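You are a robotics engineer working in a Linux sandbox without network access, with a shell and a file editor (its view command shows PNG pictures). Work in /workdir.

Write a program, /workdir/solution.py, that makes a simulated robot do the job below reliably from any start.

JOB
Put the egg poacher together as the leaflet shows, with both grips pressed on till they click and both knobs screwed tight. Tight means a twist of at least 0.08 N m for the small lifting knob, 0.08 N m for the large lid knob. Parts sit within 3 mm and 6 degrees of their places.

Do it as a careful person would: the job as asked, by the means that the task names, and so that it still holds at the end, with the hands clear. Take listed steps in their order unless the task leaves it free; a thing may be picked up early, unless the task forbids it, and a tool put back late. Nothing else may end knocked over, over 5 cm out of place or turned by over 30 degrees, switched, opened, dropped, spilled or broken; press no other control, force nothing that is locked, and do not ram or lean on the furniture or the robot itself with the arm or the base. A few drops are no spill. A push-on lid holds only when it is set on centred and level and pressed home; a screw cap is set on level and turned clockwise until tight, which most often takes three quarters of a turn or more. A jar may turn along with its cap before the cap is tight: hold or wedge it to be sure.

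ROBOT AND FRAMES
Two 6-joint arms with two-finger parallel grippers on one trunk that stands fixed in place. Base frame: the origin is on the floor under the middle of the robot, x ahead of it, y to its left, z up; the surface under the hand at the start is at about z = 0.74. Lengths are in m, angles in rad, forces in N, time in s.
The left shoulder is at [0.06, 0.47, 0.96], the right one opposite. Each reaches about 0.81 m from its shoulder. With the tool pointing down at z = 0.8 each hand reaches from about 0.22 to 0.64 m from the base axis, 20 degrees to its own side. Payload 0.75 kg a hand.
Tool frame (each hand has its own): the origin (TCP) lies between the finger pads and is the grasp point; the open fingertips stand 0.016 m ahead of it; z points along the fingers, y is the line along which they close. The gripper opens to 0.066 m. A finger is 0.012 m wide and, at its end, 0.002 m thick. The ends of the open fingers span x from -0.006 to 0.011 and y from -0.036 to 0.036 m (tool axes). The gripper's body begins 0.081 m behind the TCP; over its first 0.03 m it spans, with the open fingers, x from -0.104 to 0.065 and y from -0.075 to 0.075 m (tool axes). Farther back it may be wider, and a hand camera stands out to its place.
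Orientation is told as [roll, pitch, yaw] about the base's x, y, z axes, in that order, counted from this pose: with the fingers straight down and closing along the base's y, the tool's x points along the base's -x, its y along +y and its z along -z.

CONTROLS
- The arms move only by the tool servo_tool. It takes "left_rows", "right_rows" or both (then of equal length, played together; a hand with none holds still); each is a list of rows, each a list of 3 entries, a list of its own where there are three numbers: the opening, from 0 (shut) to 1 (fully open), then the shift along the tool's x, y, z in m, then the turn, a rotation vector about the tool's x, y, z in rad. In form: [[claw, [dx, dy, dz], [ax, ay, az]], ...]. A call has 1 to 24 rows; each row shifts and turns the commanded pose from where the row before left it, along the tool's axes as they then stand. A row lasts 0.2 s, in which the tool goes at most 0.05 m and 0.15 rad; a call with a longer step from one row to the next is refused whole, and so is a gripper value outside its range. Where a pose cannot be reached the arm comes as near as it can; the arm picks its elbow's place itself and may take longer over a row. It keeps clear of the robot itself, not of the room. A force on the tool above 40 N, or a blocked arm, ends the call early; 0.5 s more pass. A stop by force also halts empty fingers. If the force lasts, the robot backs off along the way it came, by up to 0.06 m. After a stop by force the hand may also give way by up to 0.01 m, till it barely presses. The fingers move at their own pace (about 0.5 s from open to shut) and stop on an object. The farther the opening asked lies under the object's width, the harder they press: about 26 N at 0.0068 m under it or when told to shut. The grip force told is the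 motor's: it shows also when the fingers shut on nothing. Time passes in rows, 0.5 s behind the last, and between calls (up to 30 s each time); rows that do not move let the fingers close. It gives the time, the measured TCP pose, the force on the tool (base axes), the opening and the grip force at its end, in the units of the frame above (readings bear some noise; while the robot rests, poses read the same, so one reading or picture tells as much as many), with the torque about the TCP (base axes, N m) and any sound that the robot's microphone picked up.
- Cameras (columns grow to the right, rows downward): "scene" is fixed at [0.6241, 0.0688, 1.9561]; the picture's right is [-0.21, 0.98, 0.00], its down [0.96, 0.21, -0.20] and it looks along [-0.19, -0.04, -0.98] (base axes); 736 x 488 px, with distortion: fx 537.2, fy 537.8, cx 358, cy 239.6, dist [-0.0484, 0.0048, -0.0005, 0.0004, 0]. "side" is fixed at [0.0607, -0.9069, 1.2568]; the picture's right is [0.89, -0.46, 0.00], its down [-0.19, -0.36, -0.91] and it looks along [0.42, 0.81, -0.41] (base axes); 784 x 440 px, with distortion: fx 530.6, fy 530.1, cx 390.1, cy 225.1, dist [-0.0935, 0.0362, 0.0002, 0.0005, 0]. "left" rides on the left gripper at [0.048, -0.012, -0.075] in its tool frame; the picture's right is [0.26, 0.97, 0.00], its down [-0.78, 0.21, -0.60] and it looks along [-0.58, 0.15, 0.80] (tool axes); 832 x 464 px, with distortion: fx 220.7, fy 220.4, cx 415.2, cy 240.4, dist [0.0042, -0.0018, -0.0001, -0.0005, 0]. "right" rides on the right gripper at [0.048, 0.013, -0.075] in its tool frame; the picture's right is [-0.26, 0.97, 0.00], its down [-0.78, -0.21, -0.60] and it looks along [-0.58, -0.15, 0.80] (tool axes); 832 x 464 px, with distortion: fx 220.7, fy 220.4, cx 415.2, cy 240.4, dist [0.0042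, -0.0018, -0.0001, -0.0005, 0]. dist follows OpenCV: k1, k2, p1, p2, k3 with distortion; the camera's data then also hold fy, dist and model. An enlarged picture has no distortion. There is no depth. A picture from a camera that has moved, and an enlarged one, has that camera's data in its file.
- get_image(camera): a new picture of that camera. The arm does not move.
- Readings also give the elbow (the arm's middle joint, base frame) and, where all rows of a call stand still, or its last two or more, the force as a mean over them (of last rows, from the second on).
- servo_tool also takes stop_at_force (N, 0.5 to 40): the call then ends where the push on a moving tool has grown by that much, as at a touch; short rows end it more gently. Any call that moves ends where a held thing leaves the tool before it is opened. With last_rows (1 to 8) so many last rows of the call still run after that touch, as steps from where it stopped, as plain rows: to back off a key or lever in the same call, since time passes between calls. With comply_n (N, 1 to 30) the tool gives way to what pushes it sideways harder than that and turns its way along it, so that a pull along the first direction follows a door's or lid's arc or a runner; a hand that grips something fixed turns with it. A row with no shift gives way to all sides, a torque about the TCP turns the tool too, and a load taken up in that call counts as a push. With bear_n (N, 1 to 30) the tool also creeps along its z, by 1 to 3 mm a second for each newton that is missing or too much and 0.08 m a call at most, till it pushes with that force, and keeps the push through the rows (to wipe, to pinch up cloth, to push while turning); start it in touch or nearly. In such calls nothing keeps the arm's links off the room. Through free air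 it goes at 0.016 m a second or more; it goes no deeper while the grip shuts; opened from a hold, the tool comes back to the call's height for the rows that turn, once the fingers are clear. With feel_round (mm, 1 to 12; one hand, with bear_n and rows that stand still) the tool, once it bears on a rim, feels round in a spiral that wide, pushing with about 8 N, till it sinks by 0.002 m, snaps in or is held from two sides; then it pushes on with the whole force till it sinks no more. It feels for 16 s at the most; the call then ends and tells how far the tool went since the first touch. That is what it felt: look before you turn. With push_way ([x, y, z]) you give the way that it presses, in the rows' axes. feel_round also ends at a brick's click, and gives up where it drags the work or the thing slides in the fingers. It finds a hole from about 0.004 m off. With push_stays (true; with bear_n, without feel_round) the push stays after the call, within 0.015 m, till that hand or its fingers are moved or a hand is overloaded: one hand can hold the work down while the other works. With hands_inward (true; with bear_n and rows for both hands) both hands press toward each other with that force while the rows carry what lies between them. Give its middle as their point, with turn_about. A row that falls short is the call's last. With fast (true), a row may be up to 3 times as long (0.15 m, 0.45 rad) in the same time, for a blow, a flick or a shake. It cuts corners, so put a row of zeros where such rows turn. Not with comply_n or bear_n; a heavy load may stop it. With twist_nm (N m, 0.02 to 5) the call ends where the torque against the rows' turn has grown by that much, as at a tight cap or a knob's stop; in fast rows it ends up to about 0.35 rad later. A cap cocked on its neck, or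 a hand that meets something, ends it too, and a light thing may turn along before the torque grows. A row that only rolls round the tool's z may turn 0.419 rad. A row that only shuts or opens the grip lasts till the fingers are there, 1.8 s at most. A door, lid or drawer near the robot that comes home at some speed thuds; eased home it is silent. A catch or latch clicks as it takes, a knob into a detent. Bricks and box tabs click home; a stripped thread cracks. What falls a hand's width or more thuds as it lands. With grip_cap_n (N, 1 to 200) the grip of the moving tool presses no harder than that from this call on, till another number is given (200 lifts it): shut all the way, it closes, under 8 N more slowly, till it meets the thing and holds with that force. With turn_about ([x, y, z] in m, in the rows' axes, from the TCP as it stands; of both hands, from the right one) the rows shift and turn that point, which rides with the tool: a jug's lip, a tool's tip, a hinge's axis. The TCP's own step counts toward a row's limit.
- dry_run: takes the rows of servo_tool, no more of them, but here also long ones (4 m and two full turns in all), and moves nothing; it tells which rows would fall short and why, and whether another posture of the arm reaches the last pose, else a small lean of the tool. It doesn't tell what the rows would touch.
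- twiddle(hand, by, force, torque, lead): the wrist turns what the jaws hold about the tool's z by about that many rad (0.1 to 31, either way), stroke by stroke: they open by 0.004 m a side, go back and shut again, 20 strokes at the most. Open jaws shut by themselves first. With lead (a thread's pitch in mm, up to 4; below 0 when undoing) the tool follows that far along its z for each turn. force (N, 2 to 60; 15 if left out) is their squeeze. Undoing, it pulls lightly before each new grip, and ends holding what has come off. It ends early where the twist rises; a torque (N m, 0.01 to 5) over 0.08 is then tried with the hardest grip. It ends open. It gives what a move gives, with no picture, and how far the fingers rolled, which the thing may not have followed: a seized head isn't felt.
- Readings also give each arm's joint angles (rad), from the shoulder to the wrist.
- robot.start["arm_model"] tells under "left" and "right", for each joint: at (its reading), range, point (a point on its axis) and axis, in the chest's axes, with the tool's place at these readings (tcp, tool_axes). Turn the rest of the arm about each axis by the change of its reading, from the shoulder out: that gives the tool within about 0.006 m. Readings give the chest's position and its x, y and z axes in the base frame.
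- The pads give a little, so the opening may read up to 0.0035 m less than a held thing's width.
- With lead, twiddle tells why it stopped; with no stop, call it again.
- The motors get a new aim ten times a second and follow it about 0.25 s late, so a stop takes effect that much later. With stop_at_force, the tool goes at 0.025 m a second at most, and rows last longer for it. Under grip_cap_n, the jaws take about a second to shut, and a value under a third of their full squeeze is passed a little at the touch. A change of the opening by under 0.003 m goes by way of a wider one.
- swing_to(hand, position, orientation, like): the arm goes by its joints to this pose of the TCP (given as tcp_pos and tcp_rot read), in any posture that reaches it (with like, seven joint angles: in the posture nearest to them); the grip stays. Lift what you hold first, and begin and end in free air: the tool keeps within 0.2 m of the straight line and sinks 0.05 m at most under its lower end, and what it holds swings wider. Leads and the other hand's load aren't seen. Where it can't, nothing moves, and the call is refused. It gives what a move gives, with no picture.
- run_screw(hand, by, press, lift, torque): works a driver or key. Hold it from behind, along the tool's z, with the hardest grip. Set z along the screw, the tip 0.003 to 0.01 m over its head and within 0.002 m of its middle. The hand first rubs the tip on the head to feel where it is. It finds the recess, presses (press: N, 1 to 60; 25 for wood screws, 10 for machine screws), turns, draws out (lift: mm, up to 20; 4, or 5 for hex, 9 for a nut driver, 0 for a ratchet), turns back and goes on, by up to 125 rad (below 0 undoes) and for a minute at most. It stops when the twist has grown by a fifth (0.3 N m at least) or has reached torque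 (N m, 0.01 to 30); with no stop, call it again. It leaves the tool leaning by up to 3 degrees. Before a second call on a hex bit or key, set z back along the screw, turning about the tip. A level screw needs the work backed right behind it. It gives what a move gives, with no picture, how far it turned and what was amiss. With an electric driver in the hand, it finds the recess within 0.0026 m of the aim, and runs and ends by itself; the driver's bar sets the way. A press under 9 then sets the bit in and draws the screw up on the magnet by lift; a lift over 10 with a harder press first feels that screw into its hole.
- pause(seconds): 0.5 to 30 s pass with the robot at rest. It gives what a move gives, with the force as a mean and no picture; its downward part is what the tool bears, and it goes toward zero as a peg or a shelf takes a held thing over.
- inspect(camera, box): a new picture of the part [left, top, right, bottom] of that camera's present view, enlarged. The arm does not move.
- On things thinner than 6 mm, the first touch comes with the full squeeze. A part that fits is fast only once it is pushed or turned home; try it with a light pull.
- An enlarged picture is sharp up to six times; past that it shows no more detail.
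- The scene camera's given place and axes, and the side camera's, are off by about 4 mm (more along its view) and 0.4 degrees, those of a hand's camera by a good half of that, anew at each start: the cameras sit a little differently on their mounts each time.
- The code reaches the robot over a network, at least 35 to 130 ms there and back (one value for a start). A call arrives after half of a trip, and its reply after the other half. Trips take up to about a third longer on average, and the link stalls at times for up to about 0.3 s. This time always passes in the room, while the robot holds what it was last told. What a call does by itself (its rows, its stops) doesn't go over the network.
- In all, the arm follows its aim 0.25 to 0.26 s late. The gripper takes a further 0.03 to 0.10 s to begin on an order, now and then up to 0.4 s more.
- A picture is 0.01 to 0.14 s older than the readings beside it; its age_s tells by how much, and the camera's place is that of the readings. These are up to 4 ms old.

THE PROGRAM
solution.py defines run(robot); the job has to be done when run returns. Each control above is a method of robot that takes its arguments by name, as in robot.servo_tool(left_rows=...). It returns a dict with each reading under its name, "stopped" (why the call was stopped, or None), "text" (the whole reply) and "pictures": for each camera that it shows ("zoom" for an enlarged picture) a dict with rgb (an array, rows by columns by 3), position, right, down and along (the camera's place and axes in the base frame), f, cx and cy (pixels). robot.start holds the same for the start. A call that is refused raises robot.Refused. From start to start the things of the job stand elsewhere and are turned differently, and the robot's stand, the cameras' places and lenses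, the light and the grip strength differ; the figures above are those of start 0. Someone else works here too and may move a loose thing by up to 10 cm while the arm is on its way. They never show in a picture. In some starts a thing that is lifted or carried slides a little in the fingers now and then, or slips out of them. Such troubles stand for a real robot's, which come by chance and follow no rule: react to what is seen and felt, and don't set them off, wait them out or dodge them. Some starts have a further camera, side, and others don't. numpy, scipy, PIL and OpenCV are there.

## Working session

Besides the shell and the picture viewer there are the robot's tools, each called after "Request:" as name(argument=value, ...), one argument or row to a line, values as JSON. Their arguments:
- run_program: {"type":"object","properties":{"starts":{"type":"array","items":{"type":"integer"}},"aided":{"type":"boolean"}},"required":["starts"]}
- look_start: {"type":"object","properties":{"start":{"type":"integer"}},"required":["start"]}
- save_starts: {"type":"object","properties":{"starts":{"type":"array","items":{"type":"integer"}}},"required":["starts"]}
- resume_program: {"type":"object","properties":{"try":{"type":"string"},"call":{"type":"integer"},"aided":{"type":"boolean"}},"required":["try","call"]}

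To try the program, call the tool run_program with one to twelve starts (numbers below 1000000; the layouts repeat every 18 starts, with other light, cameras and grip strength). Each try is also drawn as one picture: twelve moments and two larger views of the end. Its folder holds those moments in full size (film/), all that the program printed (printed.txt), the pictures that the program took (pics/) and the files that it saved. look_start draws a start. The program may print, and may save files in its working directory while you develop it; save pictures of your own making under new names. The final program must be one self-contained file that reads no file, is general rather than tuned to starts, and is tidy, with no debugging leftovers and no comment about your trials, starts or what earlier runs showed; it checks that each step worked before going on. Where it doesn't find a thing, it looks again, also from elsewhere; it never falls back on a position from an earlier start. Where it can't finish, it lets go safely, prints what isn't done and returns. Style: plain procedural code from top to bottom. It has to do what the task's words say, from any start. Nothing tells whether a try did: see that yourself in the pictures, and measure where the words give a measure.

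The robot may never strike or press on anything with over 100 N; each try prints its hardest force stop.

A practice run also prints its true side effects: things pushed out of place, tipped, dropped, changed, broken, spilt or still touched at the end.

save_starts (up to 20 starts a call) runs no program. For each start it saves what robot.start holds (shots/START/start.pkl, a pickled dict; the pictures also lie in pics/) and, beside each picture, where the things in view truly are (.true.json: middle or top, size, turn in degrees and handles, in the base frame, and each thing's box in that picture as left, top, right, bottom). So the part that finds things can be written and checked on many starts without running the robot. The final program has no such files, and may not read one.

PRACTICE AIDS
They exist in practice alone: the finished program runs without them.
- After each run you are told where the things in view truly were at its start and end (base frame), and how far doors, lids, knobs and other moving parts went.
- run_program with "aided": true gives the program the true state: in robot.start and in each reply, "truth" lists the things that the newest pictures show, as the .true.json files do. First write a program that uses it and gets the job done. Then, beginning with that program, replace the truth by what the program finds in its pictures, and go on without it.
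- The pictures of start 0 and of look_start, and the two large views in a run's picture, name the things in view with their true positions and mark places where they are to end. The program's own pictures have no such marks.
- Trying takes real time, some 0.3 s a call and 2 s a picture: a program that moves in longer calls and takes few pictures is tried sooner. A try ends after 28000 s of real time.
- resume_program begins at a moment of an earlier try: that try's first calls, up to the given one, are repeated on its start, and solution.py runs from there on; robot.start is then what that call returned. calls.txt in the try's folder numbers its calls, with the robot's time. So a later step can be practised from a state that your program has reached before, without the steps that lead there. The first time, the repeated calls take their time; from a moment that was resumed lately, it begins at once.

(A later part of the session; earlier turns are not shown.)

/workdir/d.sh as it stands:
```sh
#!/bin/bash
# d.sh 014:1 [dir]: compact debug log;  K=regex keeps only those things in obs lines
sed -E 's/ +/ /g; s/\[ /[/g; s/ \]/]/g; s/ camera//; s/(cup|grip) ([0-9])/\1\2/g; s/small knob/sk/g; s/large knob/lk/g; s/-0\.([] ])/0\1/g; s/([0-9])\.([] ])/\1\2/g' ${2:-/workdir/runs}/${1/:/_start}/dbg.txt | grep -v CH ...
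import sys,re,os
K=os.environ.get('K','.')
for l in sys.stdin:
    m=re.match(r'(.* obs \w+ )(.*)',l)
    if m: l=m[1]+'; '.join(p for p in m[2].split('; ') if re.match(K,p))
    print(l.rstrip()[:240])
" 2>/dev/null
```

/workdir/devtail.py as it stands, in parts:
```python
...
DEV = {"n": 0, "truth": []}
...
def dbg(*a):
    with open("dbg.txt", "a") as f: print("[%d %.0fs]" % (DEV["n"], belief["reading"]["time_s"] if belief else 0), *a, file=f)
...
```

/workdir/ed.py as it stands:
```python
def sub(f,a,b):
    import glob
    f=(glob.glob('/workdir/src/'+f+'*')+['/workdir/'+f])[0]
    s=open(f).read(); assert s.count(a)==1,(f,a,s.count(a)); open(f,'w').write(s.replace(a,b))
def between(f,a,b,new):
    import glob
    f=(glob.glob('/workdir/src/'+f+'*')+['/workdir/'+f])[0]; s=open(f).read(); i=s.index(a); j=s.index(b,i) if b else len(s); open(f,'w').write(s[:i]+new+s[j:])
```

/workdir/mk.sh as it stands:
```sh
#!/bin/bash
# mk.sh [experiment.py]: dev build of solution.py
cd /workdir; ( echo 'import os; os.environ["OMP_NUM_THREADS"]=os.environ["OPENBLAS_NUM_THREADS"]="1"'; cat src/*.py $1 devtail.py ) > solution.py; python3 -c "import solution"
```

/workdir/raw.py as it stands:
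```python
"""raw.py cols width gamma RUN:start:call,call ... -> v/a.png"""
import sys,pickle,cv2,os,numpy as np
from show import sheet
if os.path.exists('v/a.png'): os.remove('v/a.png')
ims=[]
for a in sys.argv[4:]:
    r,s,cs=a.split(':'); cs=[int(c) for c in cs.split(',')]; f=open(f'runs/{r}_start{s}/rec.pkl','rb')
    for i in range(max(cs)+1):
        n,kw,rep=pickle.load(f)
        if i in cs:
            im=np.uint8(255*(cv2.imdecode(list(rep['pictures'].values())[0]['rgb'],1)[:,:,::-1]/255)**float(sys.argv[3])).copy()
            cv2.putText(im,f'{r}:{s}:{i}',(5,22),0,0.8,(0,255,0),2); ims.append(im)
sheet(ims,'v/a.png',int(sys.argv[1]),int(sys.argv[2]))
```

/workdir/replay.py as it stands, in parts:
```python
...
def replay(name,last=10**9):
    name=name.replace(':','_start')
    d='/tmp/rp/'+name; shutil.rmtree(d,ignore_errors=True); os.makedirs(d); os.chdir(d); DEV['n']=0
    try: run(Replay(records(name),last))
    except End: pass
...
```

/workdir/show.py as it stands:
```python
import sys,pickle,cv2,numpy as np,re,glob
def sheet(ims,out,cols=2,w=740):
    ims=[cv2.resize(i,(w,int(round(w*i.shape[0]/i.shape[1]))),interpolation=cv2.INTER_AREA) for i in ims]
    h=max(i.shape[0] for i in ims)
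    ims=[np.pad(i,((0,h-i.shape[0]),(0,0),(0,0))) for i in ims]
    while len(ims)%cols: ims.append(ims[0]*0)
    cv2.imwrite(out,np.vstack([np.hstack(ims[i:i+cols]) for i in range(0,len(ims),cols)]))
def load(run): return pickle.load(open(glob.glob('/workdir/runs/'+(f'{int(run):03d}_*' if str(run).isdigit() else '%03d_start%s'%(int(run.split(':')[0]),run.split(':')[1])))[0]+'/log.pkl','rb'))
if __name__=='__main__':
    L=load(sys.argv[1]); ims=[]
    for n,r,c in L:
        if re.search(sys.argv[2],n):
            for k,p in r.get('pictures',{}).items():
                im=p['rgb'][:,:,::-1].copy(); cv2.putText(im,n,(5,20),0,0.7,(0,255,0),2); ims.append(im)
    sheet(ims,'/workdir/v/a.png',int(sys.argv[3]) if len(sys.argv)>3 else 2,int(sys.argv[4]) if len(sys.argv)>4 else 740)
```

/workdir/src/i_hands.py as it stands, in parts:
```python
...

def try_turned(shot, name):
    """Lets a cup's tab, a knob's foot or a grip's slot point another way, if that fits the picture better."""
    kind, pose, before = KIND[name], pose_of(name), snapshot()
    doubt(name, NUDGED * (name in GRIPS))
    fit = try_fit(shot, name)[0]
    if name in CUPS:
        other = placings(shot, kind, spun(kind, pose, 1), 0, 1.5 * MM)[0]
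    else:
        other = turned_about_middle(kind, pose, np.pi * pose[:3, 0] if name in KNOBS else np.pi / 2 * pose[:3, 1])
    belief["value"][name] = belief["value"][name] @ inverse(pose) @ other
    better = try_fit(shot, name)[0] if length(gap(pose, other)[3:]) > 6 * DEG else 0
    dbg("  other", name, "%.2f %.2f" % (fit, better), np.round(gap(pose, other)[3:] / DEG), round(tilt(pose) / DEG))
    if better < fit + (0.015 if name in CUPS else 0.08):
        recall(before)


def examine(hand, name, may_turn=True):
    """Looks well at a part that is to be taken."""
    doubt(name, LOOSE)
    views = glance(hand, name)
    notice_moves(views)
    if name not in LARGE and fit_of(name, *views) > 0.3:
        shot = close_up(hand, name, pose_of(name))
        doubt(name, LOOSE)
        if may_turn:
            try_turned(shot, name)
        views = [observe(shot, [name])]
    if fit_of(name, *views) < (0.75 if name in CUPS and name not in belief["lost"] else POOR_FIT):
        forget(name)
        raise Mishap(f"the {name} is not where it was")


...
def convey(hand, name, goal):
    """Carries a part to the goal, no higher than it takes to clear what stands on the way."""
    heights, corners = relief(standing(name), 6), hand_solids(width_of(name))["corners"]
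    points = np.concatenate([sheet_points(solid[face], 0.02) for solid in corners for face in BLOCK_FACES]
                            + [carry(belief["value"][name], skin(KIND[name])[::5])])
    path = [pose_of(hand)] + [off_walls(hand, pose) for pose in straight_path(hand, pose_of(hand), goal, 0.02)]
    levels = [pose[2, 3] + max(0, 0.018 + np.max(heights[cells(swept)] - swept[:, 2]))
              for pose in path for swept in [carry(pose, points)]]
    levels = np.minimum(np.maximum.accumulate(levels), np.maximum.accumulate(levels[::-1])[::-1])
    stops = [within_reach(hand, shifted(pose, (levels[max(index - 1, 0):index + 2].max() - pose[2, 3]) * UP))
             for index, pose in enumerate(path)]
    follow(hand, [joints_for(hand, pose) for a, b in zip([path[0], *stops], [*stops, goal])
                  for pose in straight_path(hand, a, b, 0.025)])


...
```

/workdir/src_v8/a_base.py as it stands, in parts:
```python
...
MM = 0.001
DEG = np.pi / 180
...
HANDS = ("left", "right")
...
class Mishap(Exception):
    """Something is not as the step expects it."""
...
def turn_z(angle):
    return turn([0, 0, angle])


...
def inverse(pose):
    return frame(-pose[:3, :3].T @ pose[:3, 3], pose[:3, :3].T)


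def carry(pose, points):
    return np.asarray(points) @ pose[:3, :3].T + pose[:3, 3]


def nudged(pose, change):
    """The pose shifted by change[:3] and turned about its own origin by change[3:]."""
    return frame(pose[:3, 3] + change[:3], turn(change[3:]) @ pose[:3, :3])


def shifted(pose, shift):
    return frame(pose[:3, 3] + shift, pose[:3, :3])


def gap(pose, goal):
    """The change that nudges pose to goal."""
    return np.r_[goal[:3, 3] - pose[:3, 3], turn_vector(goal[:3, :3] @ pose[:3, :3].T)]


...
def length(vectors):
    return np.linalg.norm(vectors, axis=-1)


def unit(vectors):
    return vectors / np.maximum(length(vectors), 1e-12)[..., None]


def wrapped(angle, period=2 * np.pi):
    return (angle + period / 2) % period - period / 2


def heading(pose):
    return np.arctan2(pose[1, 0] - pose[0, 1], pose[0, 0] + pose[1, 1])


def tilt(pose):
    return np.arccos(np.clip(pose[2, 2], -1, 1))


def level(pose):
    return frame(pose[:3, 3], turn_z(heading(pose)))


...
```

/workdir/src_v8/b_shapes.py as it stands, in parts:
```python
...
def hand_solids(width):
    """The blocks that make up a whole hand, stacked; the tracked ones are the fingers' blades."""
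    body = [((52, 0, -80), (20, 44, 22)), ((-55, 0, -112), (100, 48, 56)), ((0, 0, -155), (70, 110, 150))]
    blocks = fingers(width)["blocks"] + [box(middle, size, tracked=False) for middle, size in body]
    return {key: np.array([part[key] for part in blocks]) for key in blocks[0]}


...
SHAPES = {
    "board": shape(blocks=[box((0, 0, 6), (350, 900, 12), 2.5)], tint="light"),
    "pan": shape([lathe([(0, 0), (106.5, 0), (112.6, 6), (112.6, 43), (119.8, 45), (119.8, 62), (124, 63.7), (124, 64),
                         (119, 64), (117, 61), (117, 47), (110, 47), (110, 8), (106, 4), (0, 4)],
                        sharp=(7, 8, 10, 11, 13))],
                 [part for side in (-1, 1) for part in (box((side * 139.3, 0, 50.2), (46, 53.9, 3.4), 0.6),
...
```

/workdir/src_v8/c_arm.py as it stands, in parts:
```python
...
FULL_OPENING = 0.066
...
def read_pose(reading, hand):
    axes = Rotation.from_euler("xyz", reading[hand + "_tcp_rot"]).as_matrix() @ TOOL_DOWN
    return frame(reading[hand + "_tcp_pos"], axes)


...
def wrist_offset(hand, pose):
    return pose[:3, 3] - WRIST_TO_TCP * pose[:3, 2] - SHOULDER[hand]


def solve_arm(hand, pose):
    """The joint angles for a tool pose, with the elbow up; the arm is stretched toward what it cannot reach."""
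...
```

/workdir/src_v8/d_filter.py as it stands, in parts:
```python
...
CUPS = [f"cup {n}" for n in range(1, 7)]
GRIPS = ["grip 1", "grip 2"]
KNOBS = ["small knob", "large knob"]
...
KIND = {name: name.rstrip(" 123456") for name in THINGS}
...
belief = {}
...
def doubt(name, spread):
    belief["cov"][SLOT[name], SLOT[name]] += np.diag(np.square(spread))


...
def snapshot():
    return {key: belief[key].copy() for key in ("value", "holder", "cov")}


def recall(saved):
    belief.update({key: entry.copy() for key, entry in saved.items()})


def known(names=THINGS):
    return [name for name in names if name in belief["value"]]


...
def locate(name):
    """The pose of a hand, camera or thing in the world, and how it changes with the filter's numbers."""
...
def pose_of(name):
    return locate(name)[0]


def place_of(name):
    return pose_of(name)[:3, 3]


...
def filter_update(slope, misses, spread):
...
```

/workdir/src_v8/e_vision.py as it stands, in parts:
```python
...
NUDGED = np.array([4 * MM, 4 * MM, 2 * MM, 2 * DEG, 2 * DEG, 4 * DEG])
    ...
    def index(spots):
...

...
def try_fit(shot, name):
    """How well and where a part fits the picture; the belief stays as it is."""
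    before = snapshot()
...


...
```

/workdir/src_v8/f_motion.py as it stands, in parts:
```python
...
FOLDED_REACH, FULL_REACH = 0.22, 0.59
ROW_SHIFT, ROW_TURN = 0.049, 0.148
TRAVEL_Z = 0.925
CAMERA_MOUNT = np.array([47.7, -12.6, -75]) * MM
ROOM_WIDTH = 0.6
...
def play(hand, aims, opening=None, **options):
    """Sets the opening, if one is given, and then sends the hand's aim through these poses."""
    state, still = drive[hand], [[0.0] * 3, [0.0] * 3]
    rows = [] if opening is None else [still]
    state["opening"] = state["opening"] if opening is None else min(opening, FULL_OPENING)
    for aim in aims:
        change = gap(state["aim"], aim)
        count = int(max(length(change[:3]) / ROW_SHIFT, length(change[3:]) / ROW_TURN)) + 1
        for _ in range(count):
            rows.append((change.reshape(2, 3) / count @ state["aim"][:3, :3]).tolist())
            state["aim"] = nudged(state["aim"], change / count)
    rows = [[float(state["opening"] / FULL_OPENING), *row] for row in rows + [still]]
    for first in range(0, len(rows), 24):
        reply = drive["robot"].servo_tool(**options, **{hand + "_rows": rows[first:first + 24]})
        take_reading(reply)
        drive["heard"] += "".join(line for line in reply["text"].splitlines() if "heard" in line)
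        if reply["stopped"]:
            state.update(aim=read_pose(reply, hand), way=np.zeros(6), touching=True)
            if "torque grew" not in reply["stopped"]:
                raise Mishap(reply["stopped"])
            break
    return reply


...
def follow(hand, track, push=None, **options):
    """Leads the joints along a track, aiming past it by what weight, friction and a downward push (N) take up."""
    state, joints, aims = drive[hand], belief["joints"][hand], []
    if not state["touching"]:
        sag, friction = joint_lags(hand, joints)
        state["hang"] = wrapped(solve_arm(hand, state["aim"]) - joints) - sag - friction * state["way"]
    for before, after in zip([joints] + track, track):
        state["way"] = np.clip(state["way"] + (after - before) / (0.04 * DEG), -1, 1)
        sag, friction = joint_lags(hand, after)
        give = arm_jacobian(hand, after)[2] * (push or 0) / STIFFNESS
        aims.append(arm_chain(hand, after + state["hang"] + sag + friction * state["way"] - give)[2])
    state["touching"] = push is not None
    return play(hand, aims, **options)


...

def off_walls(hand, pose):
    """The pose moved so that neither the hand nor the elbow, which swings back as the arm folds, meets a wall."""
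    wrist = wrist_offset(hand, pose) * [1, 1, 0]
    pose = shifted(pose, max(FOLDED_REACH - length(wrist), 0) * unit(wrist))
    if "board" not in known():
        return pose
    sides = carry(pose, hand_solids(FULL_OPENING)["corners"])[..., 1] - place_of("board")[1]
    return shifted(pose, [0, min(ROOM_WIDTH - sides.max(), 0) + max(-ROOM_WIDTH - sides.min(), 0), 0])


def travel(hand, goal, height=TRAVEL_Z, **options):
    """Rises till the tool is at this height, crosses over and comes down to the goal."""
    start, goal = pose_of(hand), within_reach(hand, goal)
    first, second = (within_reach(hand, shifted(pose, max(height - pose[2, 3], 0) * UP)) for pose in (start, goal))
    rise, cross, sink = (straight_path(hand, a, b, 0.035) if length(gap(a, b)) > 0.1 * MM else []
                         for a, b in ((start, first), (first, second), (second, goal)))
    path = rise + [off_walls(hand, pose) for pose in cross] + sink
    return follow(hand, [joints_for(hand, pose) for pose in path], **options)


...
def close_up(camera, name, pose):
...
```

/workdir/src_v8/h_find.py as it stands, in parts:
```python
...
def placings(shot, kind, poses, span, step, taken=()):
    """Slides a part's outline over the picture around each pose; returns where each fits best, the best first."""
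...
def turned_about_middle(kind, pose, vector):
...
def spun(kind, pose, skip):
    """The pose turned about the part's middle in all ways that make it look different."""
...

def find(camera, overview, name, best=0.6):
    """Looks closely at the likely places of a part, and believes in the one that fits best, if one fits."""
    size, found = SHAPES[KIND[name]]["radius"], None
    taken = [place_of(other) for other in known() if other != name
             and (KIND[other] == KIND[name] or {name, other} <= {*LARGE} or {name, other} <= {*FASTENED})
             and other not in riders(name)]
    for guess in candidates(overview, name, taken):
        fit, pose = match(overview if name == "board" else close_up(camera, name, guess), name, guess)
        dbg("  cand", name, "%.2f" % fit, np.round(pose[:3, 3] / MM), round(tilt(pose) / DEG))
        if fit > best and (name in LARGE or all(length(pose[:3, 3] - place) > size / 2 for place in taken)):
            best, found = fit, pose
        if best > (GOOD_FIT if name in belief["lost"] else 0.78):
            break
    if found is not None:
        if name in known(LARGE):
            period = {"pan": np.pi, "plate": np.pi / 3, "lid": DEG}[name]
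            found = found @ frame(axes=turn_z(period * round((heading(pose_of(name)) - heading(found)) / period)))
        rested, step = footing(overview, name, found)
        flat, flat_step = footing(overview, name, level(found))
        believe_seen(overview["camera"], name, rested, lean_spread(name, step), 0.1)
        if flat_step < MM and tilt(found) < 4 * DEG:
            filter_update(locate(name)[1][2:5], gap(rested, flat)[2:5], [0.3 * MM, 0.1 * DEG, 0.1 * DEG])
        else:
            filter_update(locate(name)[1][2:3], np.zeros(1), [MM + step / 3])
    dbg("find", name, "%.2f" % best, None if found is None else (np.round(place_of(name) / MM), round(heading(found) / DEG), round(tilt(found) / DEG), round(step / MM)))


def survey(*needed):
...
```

```bash
cd /workdir && cat > /tmp/e3.py <<'E'
exec(open('/workdir/dev.py').read())
import pickle,sys
np.set_printoptions(precision=2,suppress=True,linewidth=200)
f=open('/workdir/runs/024_start12/rec.pkl','rb'); i=82; h='right'
while i<178:
    n,kw,r=pickle.load(f); i+=1
    if i>=159 and n=='servo_tool' and h+'_rows' in kw:
        if i==165:
            a=T.copy()
            for c,s,t in kw[h+'_rows']:
                a=nudged(a,np.r_[a[:3,:3]@s,a[:3,:3]@t]); print('    ',solve_arm(h,a),a[:3,3],length(wrist_offset(h,a)[:2]).round(3))
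        T=read_pose(r,h); print(i,len(kw[h+'_rows']),np.array(r[h+'_joint angles'])[[0,1,3,4,5,6]],solve_arm(h,T),T[:3,3])
E
python3 /tmp/e3.py; grep -l 'out of reach' runs/02[013]_*/dbg.txt; grep -h 'out of reach' runs/02[013]_*/dbg.txt | cut -c1-220 | head
```

```text
159 3 [-0.09  0.45  2.35  1.55  0.76 -2.74] [-0.09  0.45  2.35  1.55  0.76 -2.74] [ 0.4  -0.36  0.78]
160 2 [-0.09  0.46  2.35  1.56  0.76 -2.77] [-0.09  0.46  2.35  1.56  0.76 -2.77] [ 0.4  -0.36  0.78]
161 2 [-0.09  0.46  2.35  1.56  0.76 -2.77] [-0.09  0.46  2.35  1.56  0.76 -2.77] [ 0.4  -0.36  0.78]
162 3 [-0.09  0.44  2.39  1.57  0.76 -2.77] [-0.09  0.44  2.39  1.57  0.76 -2.78] [ 0.39 -0.36  0.78]
163 4 [-0.09  0.37  2.4   1.49  0.75 -2.68] [-0.09  0.37  2.4   1.49  0.76 -2.68] [ 0.39 -0.36  0.8 ]
     [-0.09  0.28  2.41  1.41  0.77 -2.56] [ 0.39 -0.36  0.82] 0.272
     [ 0.01  0.26  2.39  1.48  0.67 -2.47] [ 0.4  -0.34  0.83] 0.276
     [ 0.1   0.25  2.38  1.55  0.57 -2.38] [ 0.41 -0.33  0.83] 0.279
     [ 0.19  0.24  2.36  1.62  0.47 -2.3 ] [ 0.42 -0.31  0.83] 0.284
     [ 0.27  0.26  2.33  1.7   0.37 -2.22] [ 0.42 -0.29  0.82] 0.292
     [ 0.36  0.27  2.29  1.74  0.27 -2.13] [ 0.43 -0.28  0.83] 0.302
     [ 0.43  0.28  2.24  1.73  0.16 -1.99] [ 0.44 -0.26  0.83] 0.314
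     [ 0.5   0.29  2.19  1.57  0.06 -1.7 ] [ 0.45 -0.24  0.84] 0.328
     [ 0.57  0.31  2.12 -0.63  0.04  0.61] [ 0.46 -0.22  0.84] 0.343
     [ 0.62  0.34  2.05 -0.99  0.14  1.08] [ 0.47 -0.21  0.85] 0.36
     [ 0.68  0.36  1.98 -1.    0.25  1.19] [ 0.47 -0.19  0.86] 0.378
     [ 0.72  0.39  1.89 -0.99  0.36  1.26] [ 0.48 -0.17  0.87] 0.397
     [ 0.77  0.45  1.8  -1.03  0.45  1.38] [ 0.49 -0.16  0.87] 0.418
     [ 0.8   0.51  1.7  -1.05  0.54  1.47] [ 0.5  -0.14  0.87] 0.439
     [ 0.84  0.58  1.6  -1.06  0.64  1.55] [ 0.51 -0.12  0.87] 0.461
     [ 0.84  0.58  1.6  -1.06  0.64  1.55] [ 0.51 -0.12  0.87] 0.461
     [ 0.84  0.58  1.6  -1.06  0.64  1.55] [ 0.51 -0.12  0.87] 0.461
165 17 [ 0.51  0.28  2.19  1.64  0.03 -1.74] [ 0.51  0.28  2.19  1.66  0.03 -1.76] [ 0.45 -0.24  0.84]
168 24 [ 1.08  0.19  2.35  2.12  1.93 -1.4 ] [ 1.08  0.19  2.35  2.12  1.93 -1.4 ] [ 0.07 -0.11  1.11]
169 2 [ 1.11  0.19  2.35  2.13  1.98 -1.39] [ 1.11  0.19  2.35  2.14  1.98 -1.39] [ 0.07 -0.11  1.12]
173 24 [ 0.56  0.48  1.37  1.61  1.07 -0.94] [ 0.56  0.48  1.37  1.61  1.07 -0.94] [ 0.45 -0.02  1.09]
174 21 [ 0.83  0.61  1.85  2.29  0.98 -1.69] [ 0.83  0.61  1.85  2.29  0.98 -1.69] [0.35 0.03 0.92]
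175 24 [ 0.76  0.44  1.71  3.05  0.43 -2.18] [ 0.76  0.44  1.71  3.06  0.43 -2.19] [ 0.51 -0.03  1.01]
176 7 [ 0.78  0.44  1.8   3.03  0.15 -2.12] [ 0.78  0.44  1.8   3.03  0.15 -2.12] [ 0.48 -0.05  0.92]
177 14 [ 0.78  0.44  1.8   3.03  0.15 -2.13] [ 0.78  0.44  1.8   3.02  0.15 -2.12] [ 0.48 -0.05  0.92]
178 20 [ 0.88  0.35  1.99  0.9   1.58 -1.24] [ 0.88  0.35  1.99  0.9   1.58 -1.24] [ 0.12 -0.15  0.93]
```

```bash
cd /workdir && cat > /tmp/e4.py <<'E'
exec(open('/workdir/dev.py').read())
import pickle,sys,glob
np.set_printoptions(precision=3,suppress=True,linewidth=200)
f=open('/workdir/runs/024_start12/rec.pkl','rb'); i=82; h='right'
while i<169:
    n,kw,r=pickle.load(f); i+=1
    if i>=163 and n=='servo_tool' and h+'_rows' in kw:
        if i==165: print(r['text'][:1500]); print([k for k in r])
        if i in(168,169):
            if i==168: a=T.copy()
            for c,s,t in kw[h+'_rows']: a=nudged(a,np.r_[a[:3,:3]@s,a[:3,:3]@t])
            print(gap(a,read_pose(r,h)))
        T=read_pose(r,h)
# smallest wrist bend along commanded paths in good runs
for d in sorted(glob.glob('/workdir/runs/023_*')):
    f=open(d+'/rec.pkl','rb'); A={}; Q=[]
    while True:
        try: n,kw,r=pickle.load(f)
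        except Exception: break
        for h in HANDS:
            if h+'_rows' in kw:
                a=A[h]
                for c,s,t in kw[h+'_rows']:
                    a=nudged(a,np.r_[a[:3,:3]@s,a[:3,:3]@t]); Q.append(solve_arm(h,a))
            if h+'_tcp_pos' in r: A[h]=read_pose(r,h)
    Q=np.array(Q); print(d[-7:],'q5min %.2f q4max %.2f q6max %.2f'%(Q[:,4].min(),abs(Q[:,3]).max(),abs(Q[:,5]).max()),end='; ')
E
python3 /tmp/e4.py
```

```text
time_s: 216.0
left_tcp_pos: [0.1992, 0.2634, 1.003]
left_tcp_rot: [-0.018, 0.021, -0.921]
left_force: [0.1, -0.9, 0.3]
left_ft_torque: [0.0, 0.02, 0.07]
left_grip_width: 0.0661
left_finger_force: 0.1
left_joint angles: [0.963, -0.33, 0.0, 2.103, 0.019, 1.388, 0.038]
left_elbow: [0.0379, 0.5054, 1.2629]
right_tcp_pos: [0.4511, -0.2443, 0.8397]
right_tcp_rot: [-0.056, -0.67, 0.646]
right_force: [-1.6, -2.2, 0.9]
right_ft_torque: [0.03, 0.0, 0.03]
right_grip_width: 0.0253
right_finger_force: 33.0
right_joint angles: [0.511, 0.284, 0.0, 2.189, 1.635, 0.028, -1.742]
right_elbow: [0.1837, -0.3996, 1.2311]
right hand out of reach, approached as far as the arm can: row 9 (row 9: the arm can't take that pose from this posture; short by 0.018 m and 0.052 rad)
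right joints allow a turn about the tool's z of: [5.061, -2.094]
chest position: [0.0, -0.0001, 0.9598]
chest axes: [[1.0, 0.0, 0.0], [0.0, 1.0, 0.0], [0.0, 0.0, 1.0]]
['stopped', 'text', 'time_s', 'left_tcp_pos', 'left_tcp_rot', 'left_force', 'left_ft_torque', 'left_grip_width', 'left_finger_force', 'left_joint angles', 'left_elbow', 'right_tcp_pos', 'right_tcp_rot', 'right_force', 'right_ft_torque', 'right_grip_width', 'right_finger_force', 'right_joint angles', 'right_elbow', 'right hand out of reach, approached as far as the arm can', "right joints allow a turn about the tool's z of", 'chest position', 'chest axes', 'pictures']
[ 0.001  0.002 -0.    -0.007 -0.015 -0.003]
[ 0.002  0.001  0.001 -0.002 -0.021 -0.   ]
start18 q5min 0.41 q4max 0.85 q6max 2.92; start21 q5min 0.24 q4max 1.30 q6max 2.76; start23 q5min 0.30 q4max 1.12 q6max 2.62; start24 q5min 0.37 q4max 1.06 q6max 2.50; start28 q5min 0.35 q4max 0.90 q6max 2.50; start30 q5min 0.22 q4max 1.30 q6max 2.58; start35 q5min 0.33 q4max 1.10 q6max 2.65; start37 q5min 0.22 q4max 1.01 q6max 2.80; start40 q5min 0.49 q4max 1.01 q6max 2.87; start45 q5min 0.32 q4max 1.50 q6max 2.79; start47 q5min 0.20 q4max 1.72 q6max 2.46; start51 q5min 0.22 q4max 1.40 q6max 2.54; 
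```

```bash
cd /workdir && cat > /tmp/ed5.py <<'E'
import sys; sys.path.insert(0,'/workdir')
from ed import *
between('f_','def off_walls(','def travel(','''def eased(hand, pose):
    """A pose on the way, changed so that the wrist is never straight and neither hand nor elbow meets a wall."""
    wrist = wrist_offset(hand, pose) * [1, 1, 0]
    pose = shifted(pose, max(FOLDED_REACH - length(wrist), 0) * unit(wrist))
    waist, _, _, roll, bend, _ = solve_arm(hand, pose)
    lack = max(LEAST_BEND - bend * (np.cos(roll) + 0.6 * abs(np.sin(roll))), 0)
    pose = nudged(pose, np.r_[0, 0, 0, 0.8 * lack * turn_z(waist)[:, 1]])
    if "board" not in known():
        return pose
    sides = carry(pose, hand_solids(FULL_OPENING)["corners"])[..., 1] - place_of("board")[1]
    return shifted(pose, [0, min(ROOM_WIDTH - sides.max(), 0) + max(-ROOM_WIDTH - sides.min(), 0), 0])


''')
sub('f_','off_walls(hand, pose) for','eased(hand, pose) for')
sub('i_','off_walls(hand, pose) for','eased(hand, pose) for')
sub('f_','ROW_SHIFT, ROW_TURN = 0.049, 0.148\n','LEAST_BEND = 0.25\nROW_SHIFT, ROW_TURN, ROW_JOINT = 0.049, 0.148, 0.3\n')
sub('f_','''    for before, after in zip([joints] + track, track):
        state["way"]''','''    track = [step for a, b in zip([joints] + track, track)
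             for step in np.linspace(a, b, int(np.abs(b - a).max() / ROW_JOINT) + 2)[1:]]
    for before, after in zip([joints] + track, track):
        state["way"]''')
sub('f_','''        if reply["stopped"]:
            state.update(aim=read_pose(reply, hand), way=np.zeros(6), touching=True)
            if "torque grew" not in reply["stopped"]:
                raise Mishap(reply["stopped"])
            break''','''        if reply["stopped"] or "out of reach" in reply["text"]:
            state.update(aim=read_pose(reply, hand), way=np.zeros(6), touching=True)
            if "torque grew" not in (reply["stopped"] or ""):
                raise Mishap(reply["stopped"] or f"the {hand} hand fell short of its aim")
            break''')
E
python3 /tmp/ed5.py; echo 'def run(robot): resume_any(robot, "022_start12", "fit_gripgrip1", 83)' > e.py; ./mk.sh e.py
```

```text
(no output)
```

Request:
resume_program(
  try="022_start12",
  call=83,
)

```text
start 12: the program ran to its end; ended at 249 s after 114 calls; force stops 0; side effects: none; picture: runs/025_start12/film.png
truly, at the start (base frame, m): poaching pan middle [0.512, 0.025, 0.784], turned -89.0 degrees; cup plate middle [0.559, 0.359, 0.764], turned 6.0 degrees; poaching cup middle [0.315, 0.371, 0.776], turned 67.0 degrees; poaching cup middle [0.315, 0.259, 0.776], turned 176.0 degrees; poaching cup middle [0.323, 0.08, 0.776], turned -143.0 degrees; poaching cup middle [0.31, -0.096, 0.776], turned -3.0 degrees; poaching cup middle [0.342, -0.192, 0.776], turned -89.0 degrees; poaching cup middle [0.334, -0.289, 0.776], turned -99.0 degrees; poacher lid middle [0.528, -0.382, 0.787], turned 92.0 degrees; pan grip middle [0.351, 0.568, 0.751], turned 135.0 degrees; pan grip middle [0.315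, -0.373, 0.763], turned 114.0 degrees; small lifting knob middle [0.42, -0.181, 0.765], turned 68.0 degrees; large lid knob middle [0.335, 0.176, 0.766], turned -80.0 degrees; long beech board middle [0.467, 0.025, 0.746], turned -89.0 degrees
truly, at the end (base frame, m): poaching pan middle [0.512, 0.025, 0.784], turned -89.0 degrees; cup plate middle [0.559, 0.359, 0.764], turned 6.0 degrees; poaching cup middle [0.315, 0.371, 0.776], turned 67.0 degrees; poaching cup middle [0.315, 0.259, 0.776], turned 176.0 degrees; poaching cup middle [0.323, 0.08, 0.776], turned -143.0 degrees; poaching cup middle [0.31, -0.096, 0.776], turned -3.0 degrees; poaching cup middle [0.342, -0.192, 0.776], turned -89.0 degrees; poaching cup middle [0.334, -0.288, 0.776], turned -99.0 degrees; poacher lid middle [0.529, -0.382, 0.787], turned 92.0 degrees; pan grip middle [0.351, 0.568, 0.751], turned 135.0 degrees; pan grip middle [0.515, -0.125, 0.814], turned 92.0 degrees; small lifting knob middle [0.42, -0.181, 0.765], turned 68.0 degrees; large lid knob middle [0.335, 0.176, 0.766], turned -80.0 degrees; long beech board middle [0.467, 0.025, 0.746], turned -89.0 degrees
```

```bash
cd /workdir && echo 'def run(robot): resume_any(robot, "022_start5", "fit_cups", 580)' > e.py; ./mk.sh e.py
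```

```text
(no output)
```

Request:
resume_program(
  try="022_start5",
  call=580,
)

```text
start 5: the program ran to its end; ended at 1033 s after 196 calls; force stops 0; side effects: none; picture: runs/026_start5/film.png
truly, at the start (base frame, m): poaching pan middle [0.565, 0.075, 0.784], turned -90.0 degrees; cup plate middle [0.595, 0.424, 0.764], turned 87.0 degrees; poaching cup middle [0.378, 0.458, 0.776], turned 151.0 degrees; poaching cup middle [0.378, 0.292, 0.776], turned 56.0 degrees; poaching cup middle [0.353, 0.148, 0.776], turned -88.0 degrees; poaching cup middle [0.392, -0.04, 0.776], turned -90.0 degrees; poaching cup middle [0.382, -0.25, 0.776], turned -17.0 degrees; poaching cup middle [0.355, -0.401, 0.764], turned 0.0 degrees; poacher lid middle [0.614, -0.295, 0.787], turned 173.0 degrees; pan grip middle [0.427, 0.563, 0.751], turned 7.0 degrees; pan grip middle [0.42, -0.167, 0.763], turned 112.0 degrees; small lifting knob middle [0.329, 0.08, 0.753], turned -102.0 degrees; large lid knob middle [0.39, 0.039, 0.766], turned -90.0 degrees; long beech board middle [0.52, 0.075, 0.746], turned -90.0 degrees
truly, at the end (base frame, m): poaching pan middle [0.553, 0.017, 0.784], turned -86.0 degrees; cup plate middle [0.554, 0.017, 0.811], turned 153.0 degrees; poaching cup middle [0.52, -0.051, 0.799], turned -116.0 degrees; poaching cup middle [0.595, -0.047, 0.799], turned -56.0 degrees; poaching cup middle [0.477, 0.014, 0.799], turned -177.0 degrees; poaching cup middle [0.587, 0.085, 0.799], turned 63.0 degrees; poaching cup middle [0.512, 0.081, 0.799], turned 124.0 degrees; poaching cup middle [0.63, 0.021, 0.799], turned 3.0 degrees; poacher lid middle [0.614, -0.295, 0.787], turned 173.0 degrees; pan grip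 middle [0.544, 0.166, 0.814], turned -87.0 degrees; pan grip middle [0.562, -0.133, 0.814], turned 94.0 degrees; small lifting knob middle [0.554, 0.017, 0.827], turned -25.0 degrees; large lid knob middle [0.39, 0.038, 0.766], turned -89.0 degrees; long beech board middle [0.52, 0.075, 0.746], turned -90.0 degrees
Trying again: the cup 6 is not where it was.
Trying again: the cup 3 is not where it was.
Trying again: the cup 2 lies otherwise than planned.
Trying again: the cup 4 lies otherwise than planned.
```

```bash
cd /workdir && ./d.sh 026:5 | grep -E 'find|PLAN|REST|PUSH|MISHAP|CUPS|STROKES' | cut -c1-170
```

```text
[590 784s] find pan 0.73 None
[593 784s] find cup1 0.98 (array([630., 18., 785]), 4, 0, 45)
[595 784s] find cup2 0.86 (array([511., 70., 802]), 153, 0, 45)
[597 784s] find cup3 0.84 (array([585., 75., 802]), -58, 0, 45)
[599 784s] find cup4 0.85 (array([425., 84., 752]), -23, 0, 0)
[601 784s] find cup5 0.98 (array([477., 6., 802]), -178, 0, 45)
[603 784s] find cup6 0.98 (array([521., -53., 785]), -117, 1, 45)
[604 784s] STROKES right [40 69.25 19.25]
[634 837s] STROKES left [40 -2.47 -82.47]
[659 870s] CUPS cup3 37.3 right; cup6 2.9 right | [0.7 0.2 0.3 0.4]; [0.7 0.1 0.1 27]; [17.5 16 1.6 123.6]; [0.7 0.1 0.3 0.5]; [5.6 9.8 10.3 3.4]
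[659 870s] PLAN cup6 right cost 2.9 pitch 30
[662 880s] MISHAP the cup6 is not where it was
[667 889s] find cup6 0.94 (array([601., -45., 775]), -53, 0, 19)
[671 889s] CUPS cup3 32.7 right | [0.9 0.1 0.3 0.6]; [0.6 0.1 0.1 26.9]; [17.5 16 1.6 123.6]; [0.6 0.1 0.3 0.5]; [1 0.2 0.5 0.5]
[671 889s] STROKES left [40 2.48 -82.52]
[693 919s] CUPS cup3 2.5 left | [0.7 0.2 0.3 0.7]; [0.9 0.2 0.2 28.4]; [17.7 16.1 1.6 123.5]; [0.6 0.2 0.1 1.7]; [1.3 0 0.1 1.4]
[693 919s] PLAN cup3 left cost 2.5 pitch 40
[695 924s] MISHAP the cup3 is not where it was
[700 933s] find cup3 0.96 (array([632., 21., 775]), 3, 0, 19)
[704 933s] CUPS cup2 1.9 left; cup3 inf None; cup4 inf None | [0.7 0.1 0.3 0.7]; [0.8 0.2 0.2 28.5]; [0.3 0.1 0.2 0.1]; [0.6 0.2 0.1 1.8]; [1.2 0.1 0.1 1.4]
[704 933s] PLAN cup2 left cost 1.9 pitch 30
[708 942s] MISHAP the cup2 lies otherwise than planned
[716 950s] CUPS cup4 inf None | [0.7 0.1 0.3 0.7]; [0.7 0.4 0.1 0.1]; [0.6 -0.1 0.2 0]; [0.6 0.3 0.1 1.8]; [1.2 0.1 0.1 1.4]
[716 950s] REST cup4 None cost inf [410.85 454.44 752] 0 0
[716 950s] PUSH cup4 left cost 3.1 [424.38 84.56 751.96] [-29 50.23 0]
[730 976s] find cup4 0.91 (array([409., 115., 752]), -168, 1, 0)
[733 976s] PLAN cup4 left cost 0.8 pitch -20
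[738 987s] MISHAP the cup4 lies otherwise than planned
[747 999s] CUPS cup4 0.9 left | [0.7 0.3 0.4 0.7]; [0.6 0.2 0.2 0.1]; [0.5 0.1 0.2 0]; [0.6 0.1 0.3 0.9]; [1.3 0.2 0.1 1.4]
[747 999s] PLAN cup4 left cost 0.9 pitch 20
```

```bash
cd /workdir && cat > t10.py <<'E'
# offline: yaw ranking of cups in the survey close-ups
import json
_match=match
def truth_cups(n):
    t=json.load(open(glob.glob('/workdir/shots/%d/**/*scene*.true.json'%(n%18),recursive=True)[0])); t=t if isinstance(t,list) else t.get('things',t)
    return [x for x in t if 'cup' in x['name'] and 'plate' not in x['name']]
def match(shot,name,guess):
    fit,pose=_match(shot,name,guess)
    if name in CUPS:
        t=min(TC,key=lambda x:length(np.array(x['centre'][:2])-pose[:2,3])); e=wrapped(heading(pose)-t['yaw']*DEG)/DEG
        RES.append((abs(e)>15,fit))
        if abs(e)>15 or fit<0.9:
            print(RUN,name,'fit %.2f err %.0f tilt %.0f'%(fit,e,tilt(pose)/DEG),'call',DEV['n'])
            if os.environ.get('V'):
                P=placings(shot,'cup',spun('cup',level(pose),1),1.2*MM,0.6*MM); print('   rank',[round(wrapped(heading(p)-t['yaw']*DEG)/DEG) for p in P[:24]])
    return fit,pose
RES=[]
for d in sorted(glob.glob('/workdir/runs/%s_start*'%sys.argv[1])):
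    RUN=os.path.basename(d); TC=truth_cups(int(RUN.split('start')[1]))
    _r=records
    def records(path):
        f=open(d+'/rec.pkl','rb'); return [pickle.load(f) for _ in range(24)]
    replay(RUN,18)
print(len(RES),'wrong',sum(w for w,f in RES),'right fits',np.percentile([f for w,f in RES if not w],[0,5,20,50]))
E
time python3 -c "print()" ; V=1 python3 replay.py '02[13]' t10.py 2>&1 | tail -40 | cut -c1-200
```

```text
021_start20 cup 1 fit 0.82 err 62 tilt 0 call 9
   rank [-3, 52, 82, 62, -133, -153, -143, 2, 57, 97, 42, 87, 92, 47, -103, 77, 72, -113, 67, -148, -138, -128, 32, -158]
021_start20 cup 4 fit 0.82 err 52 tilt 0 call 12
   rank [2, 32, 42, 52, 27, 37, 22, -3, 82, -143, 47, 72, 17, 62, -153, 57, -173, -168, 12, 7, -178, 167, -163, 102]
023_start23 cup 2 fit 0.85 err 136 tilt 0 call 10
   rank [131, 1, 136, 121, 126, -79, 141, -74, 111, -94, -89, 106, -64, -84, 101, 116, -99, 146, 96, -54, -59, 6, -4, -109]
023_start23 cup 5 fit 0.85 err -116 tilt 1 call 13
   rank [-111, -1, -116, -101, -121, -106, -96, -126, -76, 29, 34, 74, -81, 89, -91, 79, 54, -131, -86, 84, -71, 44, 99, 64]
023_start40 cup 3 fit 0.84 err -90 tilt 0 call 11
   rank [0, -85, 130, 120, -90, -95, 125, -65, -80, -75, -100, 135, 140, 115, -60, -105, 110, -70, 100, 150, -55, -5, 105, -110]
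023_start47 cup 3 fit 0.82 err 66 tilt 0 call 11
   rank [46, 56, -129, 61, 1, -134, 41, 51, -149, 26, 36, 31, -139, 86, 66, -154, 76, -144, 71, -4, 81, 21, 91, 106]
144 wrong 6 right fits [0.91 0.93 0.96 0.98]
real	0m0.014s
user	0m0.010s
sys	0m0.003s
```

```bash
cd /workdir && cat > /tmp/ed6.py <<'E'
import sys; sys.path.insert(0,'/workdir')
from ed import *
between('i_','def try_turned(','def examine','')
sub('h_','''def find(camera, overview, name, best=0.6):''','''def other_ways(shot, name):
    """Poses that look much like a part's own, but with the cup's tab, knob's foot or grip's slot pointing elsewhere."""
    kind, pose, found = KIND[name], pose_of(name), []
    if name not in CUPS:
        return [turned_about_middle(kind, pose, np.pi * pose[:3, 0] if name in KNOBS else np.pi / 2 * pose[:3, 1])]
    for other in placings(shot, kind, spun(kind, pose, 1), 0, 1.5 * MM):
        if len(found) < 5 and all(length(gap(other, kept)[3:]) > 22 * DEG for kept in found):
            found.append(other)
    return [other for other in found if length(gap(pose, other)[3:]) > 6 * DEG]


def try_turned(shot, name):
    """Takes one of a part's other ways if that fits the picture better."""
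    pose, before = pose_of(name), snapshot()
    doubt(name, NUDGED * (name in GRIPS))
    best, kept = try_fit(shot, name)[0] + (0.015 if name in CUPS else 0.08), before
    for other in other_ways(shot, name) if best < 0.98 else []:
        belief["value"][name] = before["value"][name] @ inverse(pose) @ other
        fit = try_fit(shot, name)[0]
        dbg("  other", name, "%.2f %.2f" % (best, fit), np.round(gap(pose, other)[3:] / DEG), round(tilt(pose) / DEG))
        if fit > best:
            best, kept = fit, snapshot()
    recall(kept)


def find(camera, overview, name, best=0.6):''')
sub('h_','''    size, found = SHAPES[KIND[name]]["radius"], None
''','''    size, found, found_in = SHAPES[KIND[name]]["radius"], None, None
''')
sub('h_','''        fit, pose = match(overview if name == "board" else close_up(camera, name, guess), name, guess)
''','''        shot = overview if name == "board" else close_up(camera, name, guess)
        fit, pose = match(shot, name, guess)
''')
sub('h_','best, found = fit, pose\n        if best >','best, found, found_in = fit, pose, shot\n        if best >')
sub('h_','''            filter_update(locate(name)[1][2:3], np.zeros(1), [MM + step / 3])
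''','''            filter_update(locate(name)[1][2:3], np.zeros(1), [MM + step / 3])
        if name in CUPS:
            try_turned(found_in, name)
''')
sub('h_','round(heading(found) / DEG)','round(heading(pose_of(name)) / DEG)')
s=open('/workdir/t10.py').read()
i=s.index('def match('); j=s.index('RES=[]')
s=s[:i]+'''_find=find
def find(camera,ov,name,*a):
    _find(camera,ov,name,*a)
    if name in CUPS:
        pose=pose_of(name); t=min(TC,key=lambda x:length(np.array(x['centre'][:2])-pose[:2,3])); e=wrapped(heading(pose)-t['yaw']*DEG)/DEG
        RES.append((abs(e)>15,abs(e)))
        if abs(e)>10 or tilt(pose)>3*DEG: print(RUN,name,'err %.0f tilt %.0f'%(e,tilt(pose)/DEG),'call',DEV['n'])
'''+s[j:]
open('/workdir/t10.py','w').write(s)
E
python3 /tmp/ed6.py; time python3 replay.py '02[13]' t10.py 2>&1 | tail -40 | cut -c1-200; python3 raw.py 1 900 0.8 023:47:10
```

```text
144 wrong 0 right fits [0.   0.03 0.09 0.31]
real	5m27.669s
user	5m25.421s
sys	0m1.515s
```

View /workdir/v/a.png

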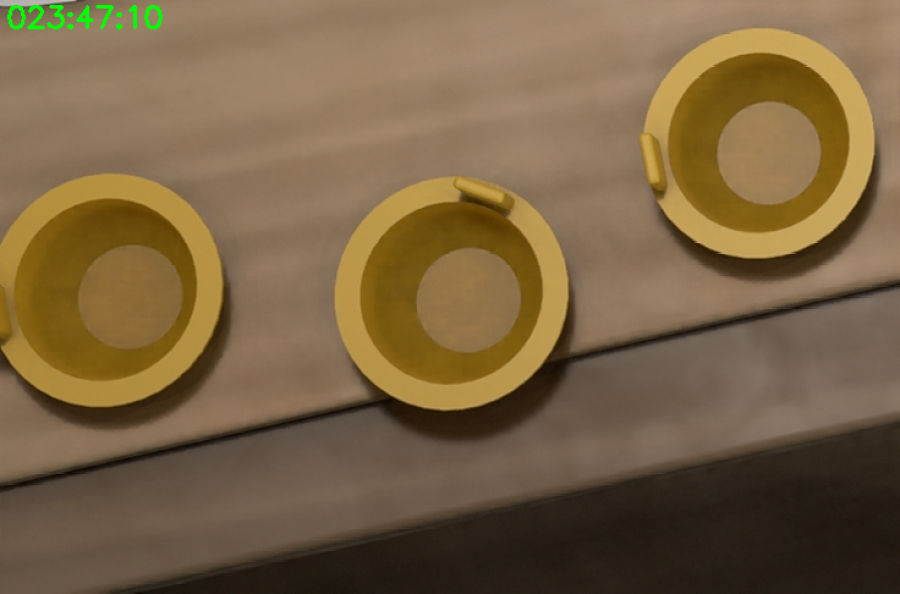

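```bash
cd /workdir && python3 - <<'E'
import glob,re
for d in sorted(glob.glob('runs/023_*/dbg.txt')):
    s=open(d).read()
    for k,e in(('STEP fit_knob small','STEP fit_cups'),('STEP fit_knob large','STEP check_all')):
        t=s[s.index(k):s.index(e)]; out=[]; stop=False
        for l in t.splitlines():
            if 'torque grew' in l: stop=True
            m=re.search(r'stroke (-?\d+) of (\d+) \[.*?\] \[.*, (\S+)\]',l)
            if m: out.append('%s%s(%s)'%(m[1],'!'*stop,m[3])); stop=False; n=m[2]
            m=re.search(r'gap (\S+)',l)
            if m: out[-1]+='g'+m[1]
        print(d[14:16],k[14:15],len(out),'of',n,' '.join(out[-4:]))
E
```

```text
18 s 19 of 120 120(0.1)g0.28 121(0.07)g-0.07 115!(-0.23)g-0.28 11!(-0.11)g-0.33
18 l 11 of 120 119(0.07)g0.62 119(0.22)g0.29 15!(-0.25)g0.19 3!(-0.07)g0.16
21 s 18 of 130 130(0.09)g0.33 131(0.08)g-0.08 76!(-0.21)g-0.33 6!(-0.09)g-0.33
21 l 9 of 140 140(0.1)g0.88 141(0.09)g0.59 100!(-0.19)g0.22 18!(-0.16)g0.22
23 s 29 of 80 79(0.09)g0.06 78(0.18)g-0.17 16!(-0.1)g-0.22 26!(-0.09)g-0.22
23 l 13 of 90 91(0.05)g0.73 91(0.12)g0.46 79!(-0.25)g0.23 4!(-0.09)g0.14
24 s 20 of 120 119(0.08)g0.04 119(0.1)g-0.15 18!(-0.14)g-0.20 1!(-0.05)g-0.22
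24 l 10 of 120 120(0.05)g0.98 119(0.07)g0.65 119!(0.11)g0.30 20!(-0.1)g0.28
28 s 21 of 110 109(0.04)g0.32 109(0.07)g0.03 77!(-0.21)g-0.12 4!(0.01)g-0.18
28 l 11 of 110 110(0.11)g0.87 109(0.08)g0.54 102!(-0.22)g0.26 25!(-0.2)g0.23
30 s 19 of 120 120(0.08)g0.63 120(0.07)g0.16 114!(-0.25)g-0.10 16!(-0.16)g-0.12
30 l 11 of 120 120(0.11)g0.60 120(0.21)g0.24 27!(-0.14)g0.23 5!(-0.11)g0.25
35 s 19 of 120 120(0.07)g0.53 120(0.08)g0.10 119!(-0.2)g-0.14 15!(-0.16)g-0.17
35 l 11 of 120 118(0.09)g0.76 118(0.15)g0.41 33!(-0.22)g0.35 7!(-0.18)g0.36
37 s 21 of 110 111(0.07)g0.39 110(0.11)g0.04 76!(-0.21)g-0.10 17!(-0.11)g-0.11
37 l 10 of 120 120(0.01)g0.92 120(0.05)g0.62 119!(0.33)g0.31 23!(-0.17)g0.30
40 s 16 of 150 149(0.09)g0.63 150(0.07)g0.20 77!(-0.14)g-0.03 4!(-0.1)g-0.06
40 l 9 of 150 149(0.05)g1.18 150(0.11)g0.69 36!(-0.08)g0.46 3!(-0.11)g0.38
45 s 20 of 120 119(0.11)g0.11 120(0.23)g-0.18 3!(-0.07)g-0.24 3!(-0.05)g-0.34
45 l 11 of 120 119(0.09)g0.63 120(0.15)g0.30 18!(-0.19)g0.20 18!(-0.19)g0.23
47 s 21 of 110 109(0.1)g0.45 109(0.05)g0.14 89!(-0.25)g-0.04 18!(-0.2)g-0.09
47 l 11 of 120 119(0.05)g0.89 119(0.19)g0.56 19!(-0.19)g0.52 17!(-0.23)g0.46
51 s 26 of 90 90(0.06)g0.17 89(0.2)g-0.05 6!(-0.06)g-0.07 13!(-0.17)g-0.08
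51 l 12 of 100 101(0.08)g0.85 101(0.06)g0.57 81!(-0.28)g0.28 3!(0.04)g0.31
```

```bash
cd /workdir && for d in runs/023_*; do echo -n "${d#runs/023_} $(grep -o 'CHECKPOINT fit_cups call [0-9]*' $d/dbg.txt | cut -d' ' -f4) swings $(grep -c 'swung0' $d/dbg.txt); "; done; echo 'def run(robot): robot.get_image(camera="scene")' > e.py; ./mk.sh e.py
```

```text
start18 245 swings 2; start21 245 swings 2; start23 310 swings 2; start24 311 swings 2; start28 312 swings 2; start30 249 swings 2; start35 254 swings 2; start37 285 swings 1; start40 294 swings 2; start45 289 swings 2; start47 370 swings 2; start51 369 swings 2; 
```

Request:
resume_program(
  try="023_start18",
  call=245,
)

```text
start 18: the program ran to its end; ended at 389 s after 1 calls; force stops 0; side effects: none; picture: runs/027_start18/film.png
truly, at the start (base frame, m): poaching pan middle [0.523, 0.033, 0.784], turned -91.0 degrees; cup plate middle [0.55, 0.397, 0.764], turned 91.0 degrees; poaching cup middle [0.343, 0.387, 0.776], turned 170.0 degrees; poaching cup middle [0.353, 0.25, 0.776], turned 89.0 degrees; poaching cup middle [0.351, 0.15, 0.776], turned 89.0 degrees; poaching cup middle [0.348, -0.08, 0.776], turned -91.0 degrees; poaching cup middle [0.347, -0.18, 0.776], turned -91.0 degrees; poaching cup middle [0.309, -0.289, 0.776], turned 94.0 degrees; poacher lid middle [0.576, -0.344, 0.786], turned -1.0 degrees; pan grip middle [0.324, 0.476, 0.763], turned -113.0 degrees; pan grip middle [0.317, -0.375, 0.763], turned -78.0 degrees; small lifting knob middle [0.326, 0.08, 0.765], turned 55.0 degrees; large lid knob middle [0.347, -0.001, 0.766], turned -91.0 degrees; long beech board middle [0.478, 0.033, 0.746], turned -91.0 degrees
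truly, at the end (base frame, m): poaching pan middle [0.521, 0.033, 0.784], turned -91.0 degrees; cup plate middle [0.52, 0.034, 0.811], turned 93.0 degrees; poaching cup middle [0.343, 0.387, 0.776], turned 170.0 degrees; poaching cup middle [0.353, 0.25, 0.776], turned 89.0 degrees; poaching cup middle [0.351, 0.15, 0.776], turned 89.0 degrees; poaching cup middle [0.348, -0.08, 0.776], turned -91.0 degrees; poaching cup middle [0.347, -0.18, 0.776], turned -91.0 degrees; poaching cup middle [0.309, -0.289, 0.776], turned 94.0 degrees; poacher lid middle [0.576, -0.344, 0.786], turned -1.0 degrees; pan grip middle [0.523, 0.182, 0.814], turned 89.0 degrees; pan grip middle [0.519, -0.117, 0.814], turned 90.0 degrees; small lifting knob middle [0.52, 0.034, 0.827], turned -3.0 degrees; large lid knob middle [0.347, -0.001, 0.766], turned -91.0 degrees; long beech board middle [0.478, 0.033, 0.746], turned -91.0 degrees; egg poacher leaflet middle [0.816, 0.087, 0.873], turned -94.0 degrees
```

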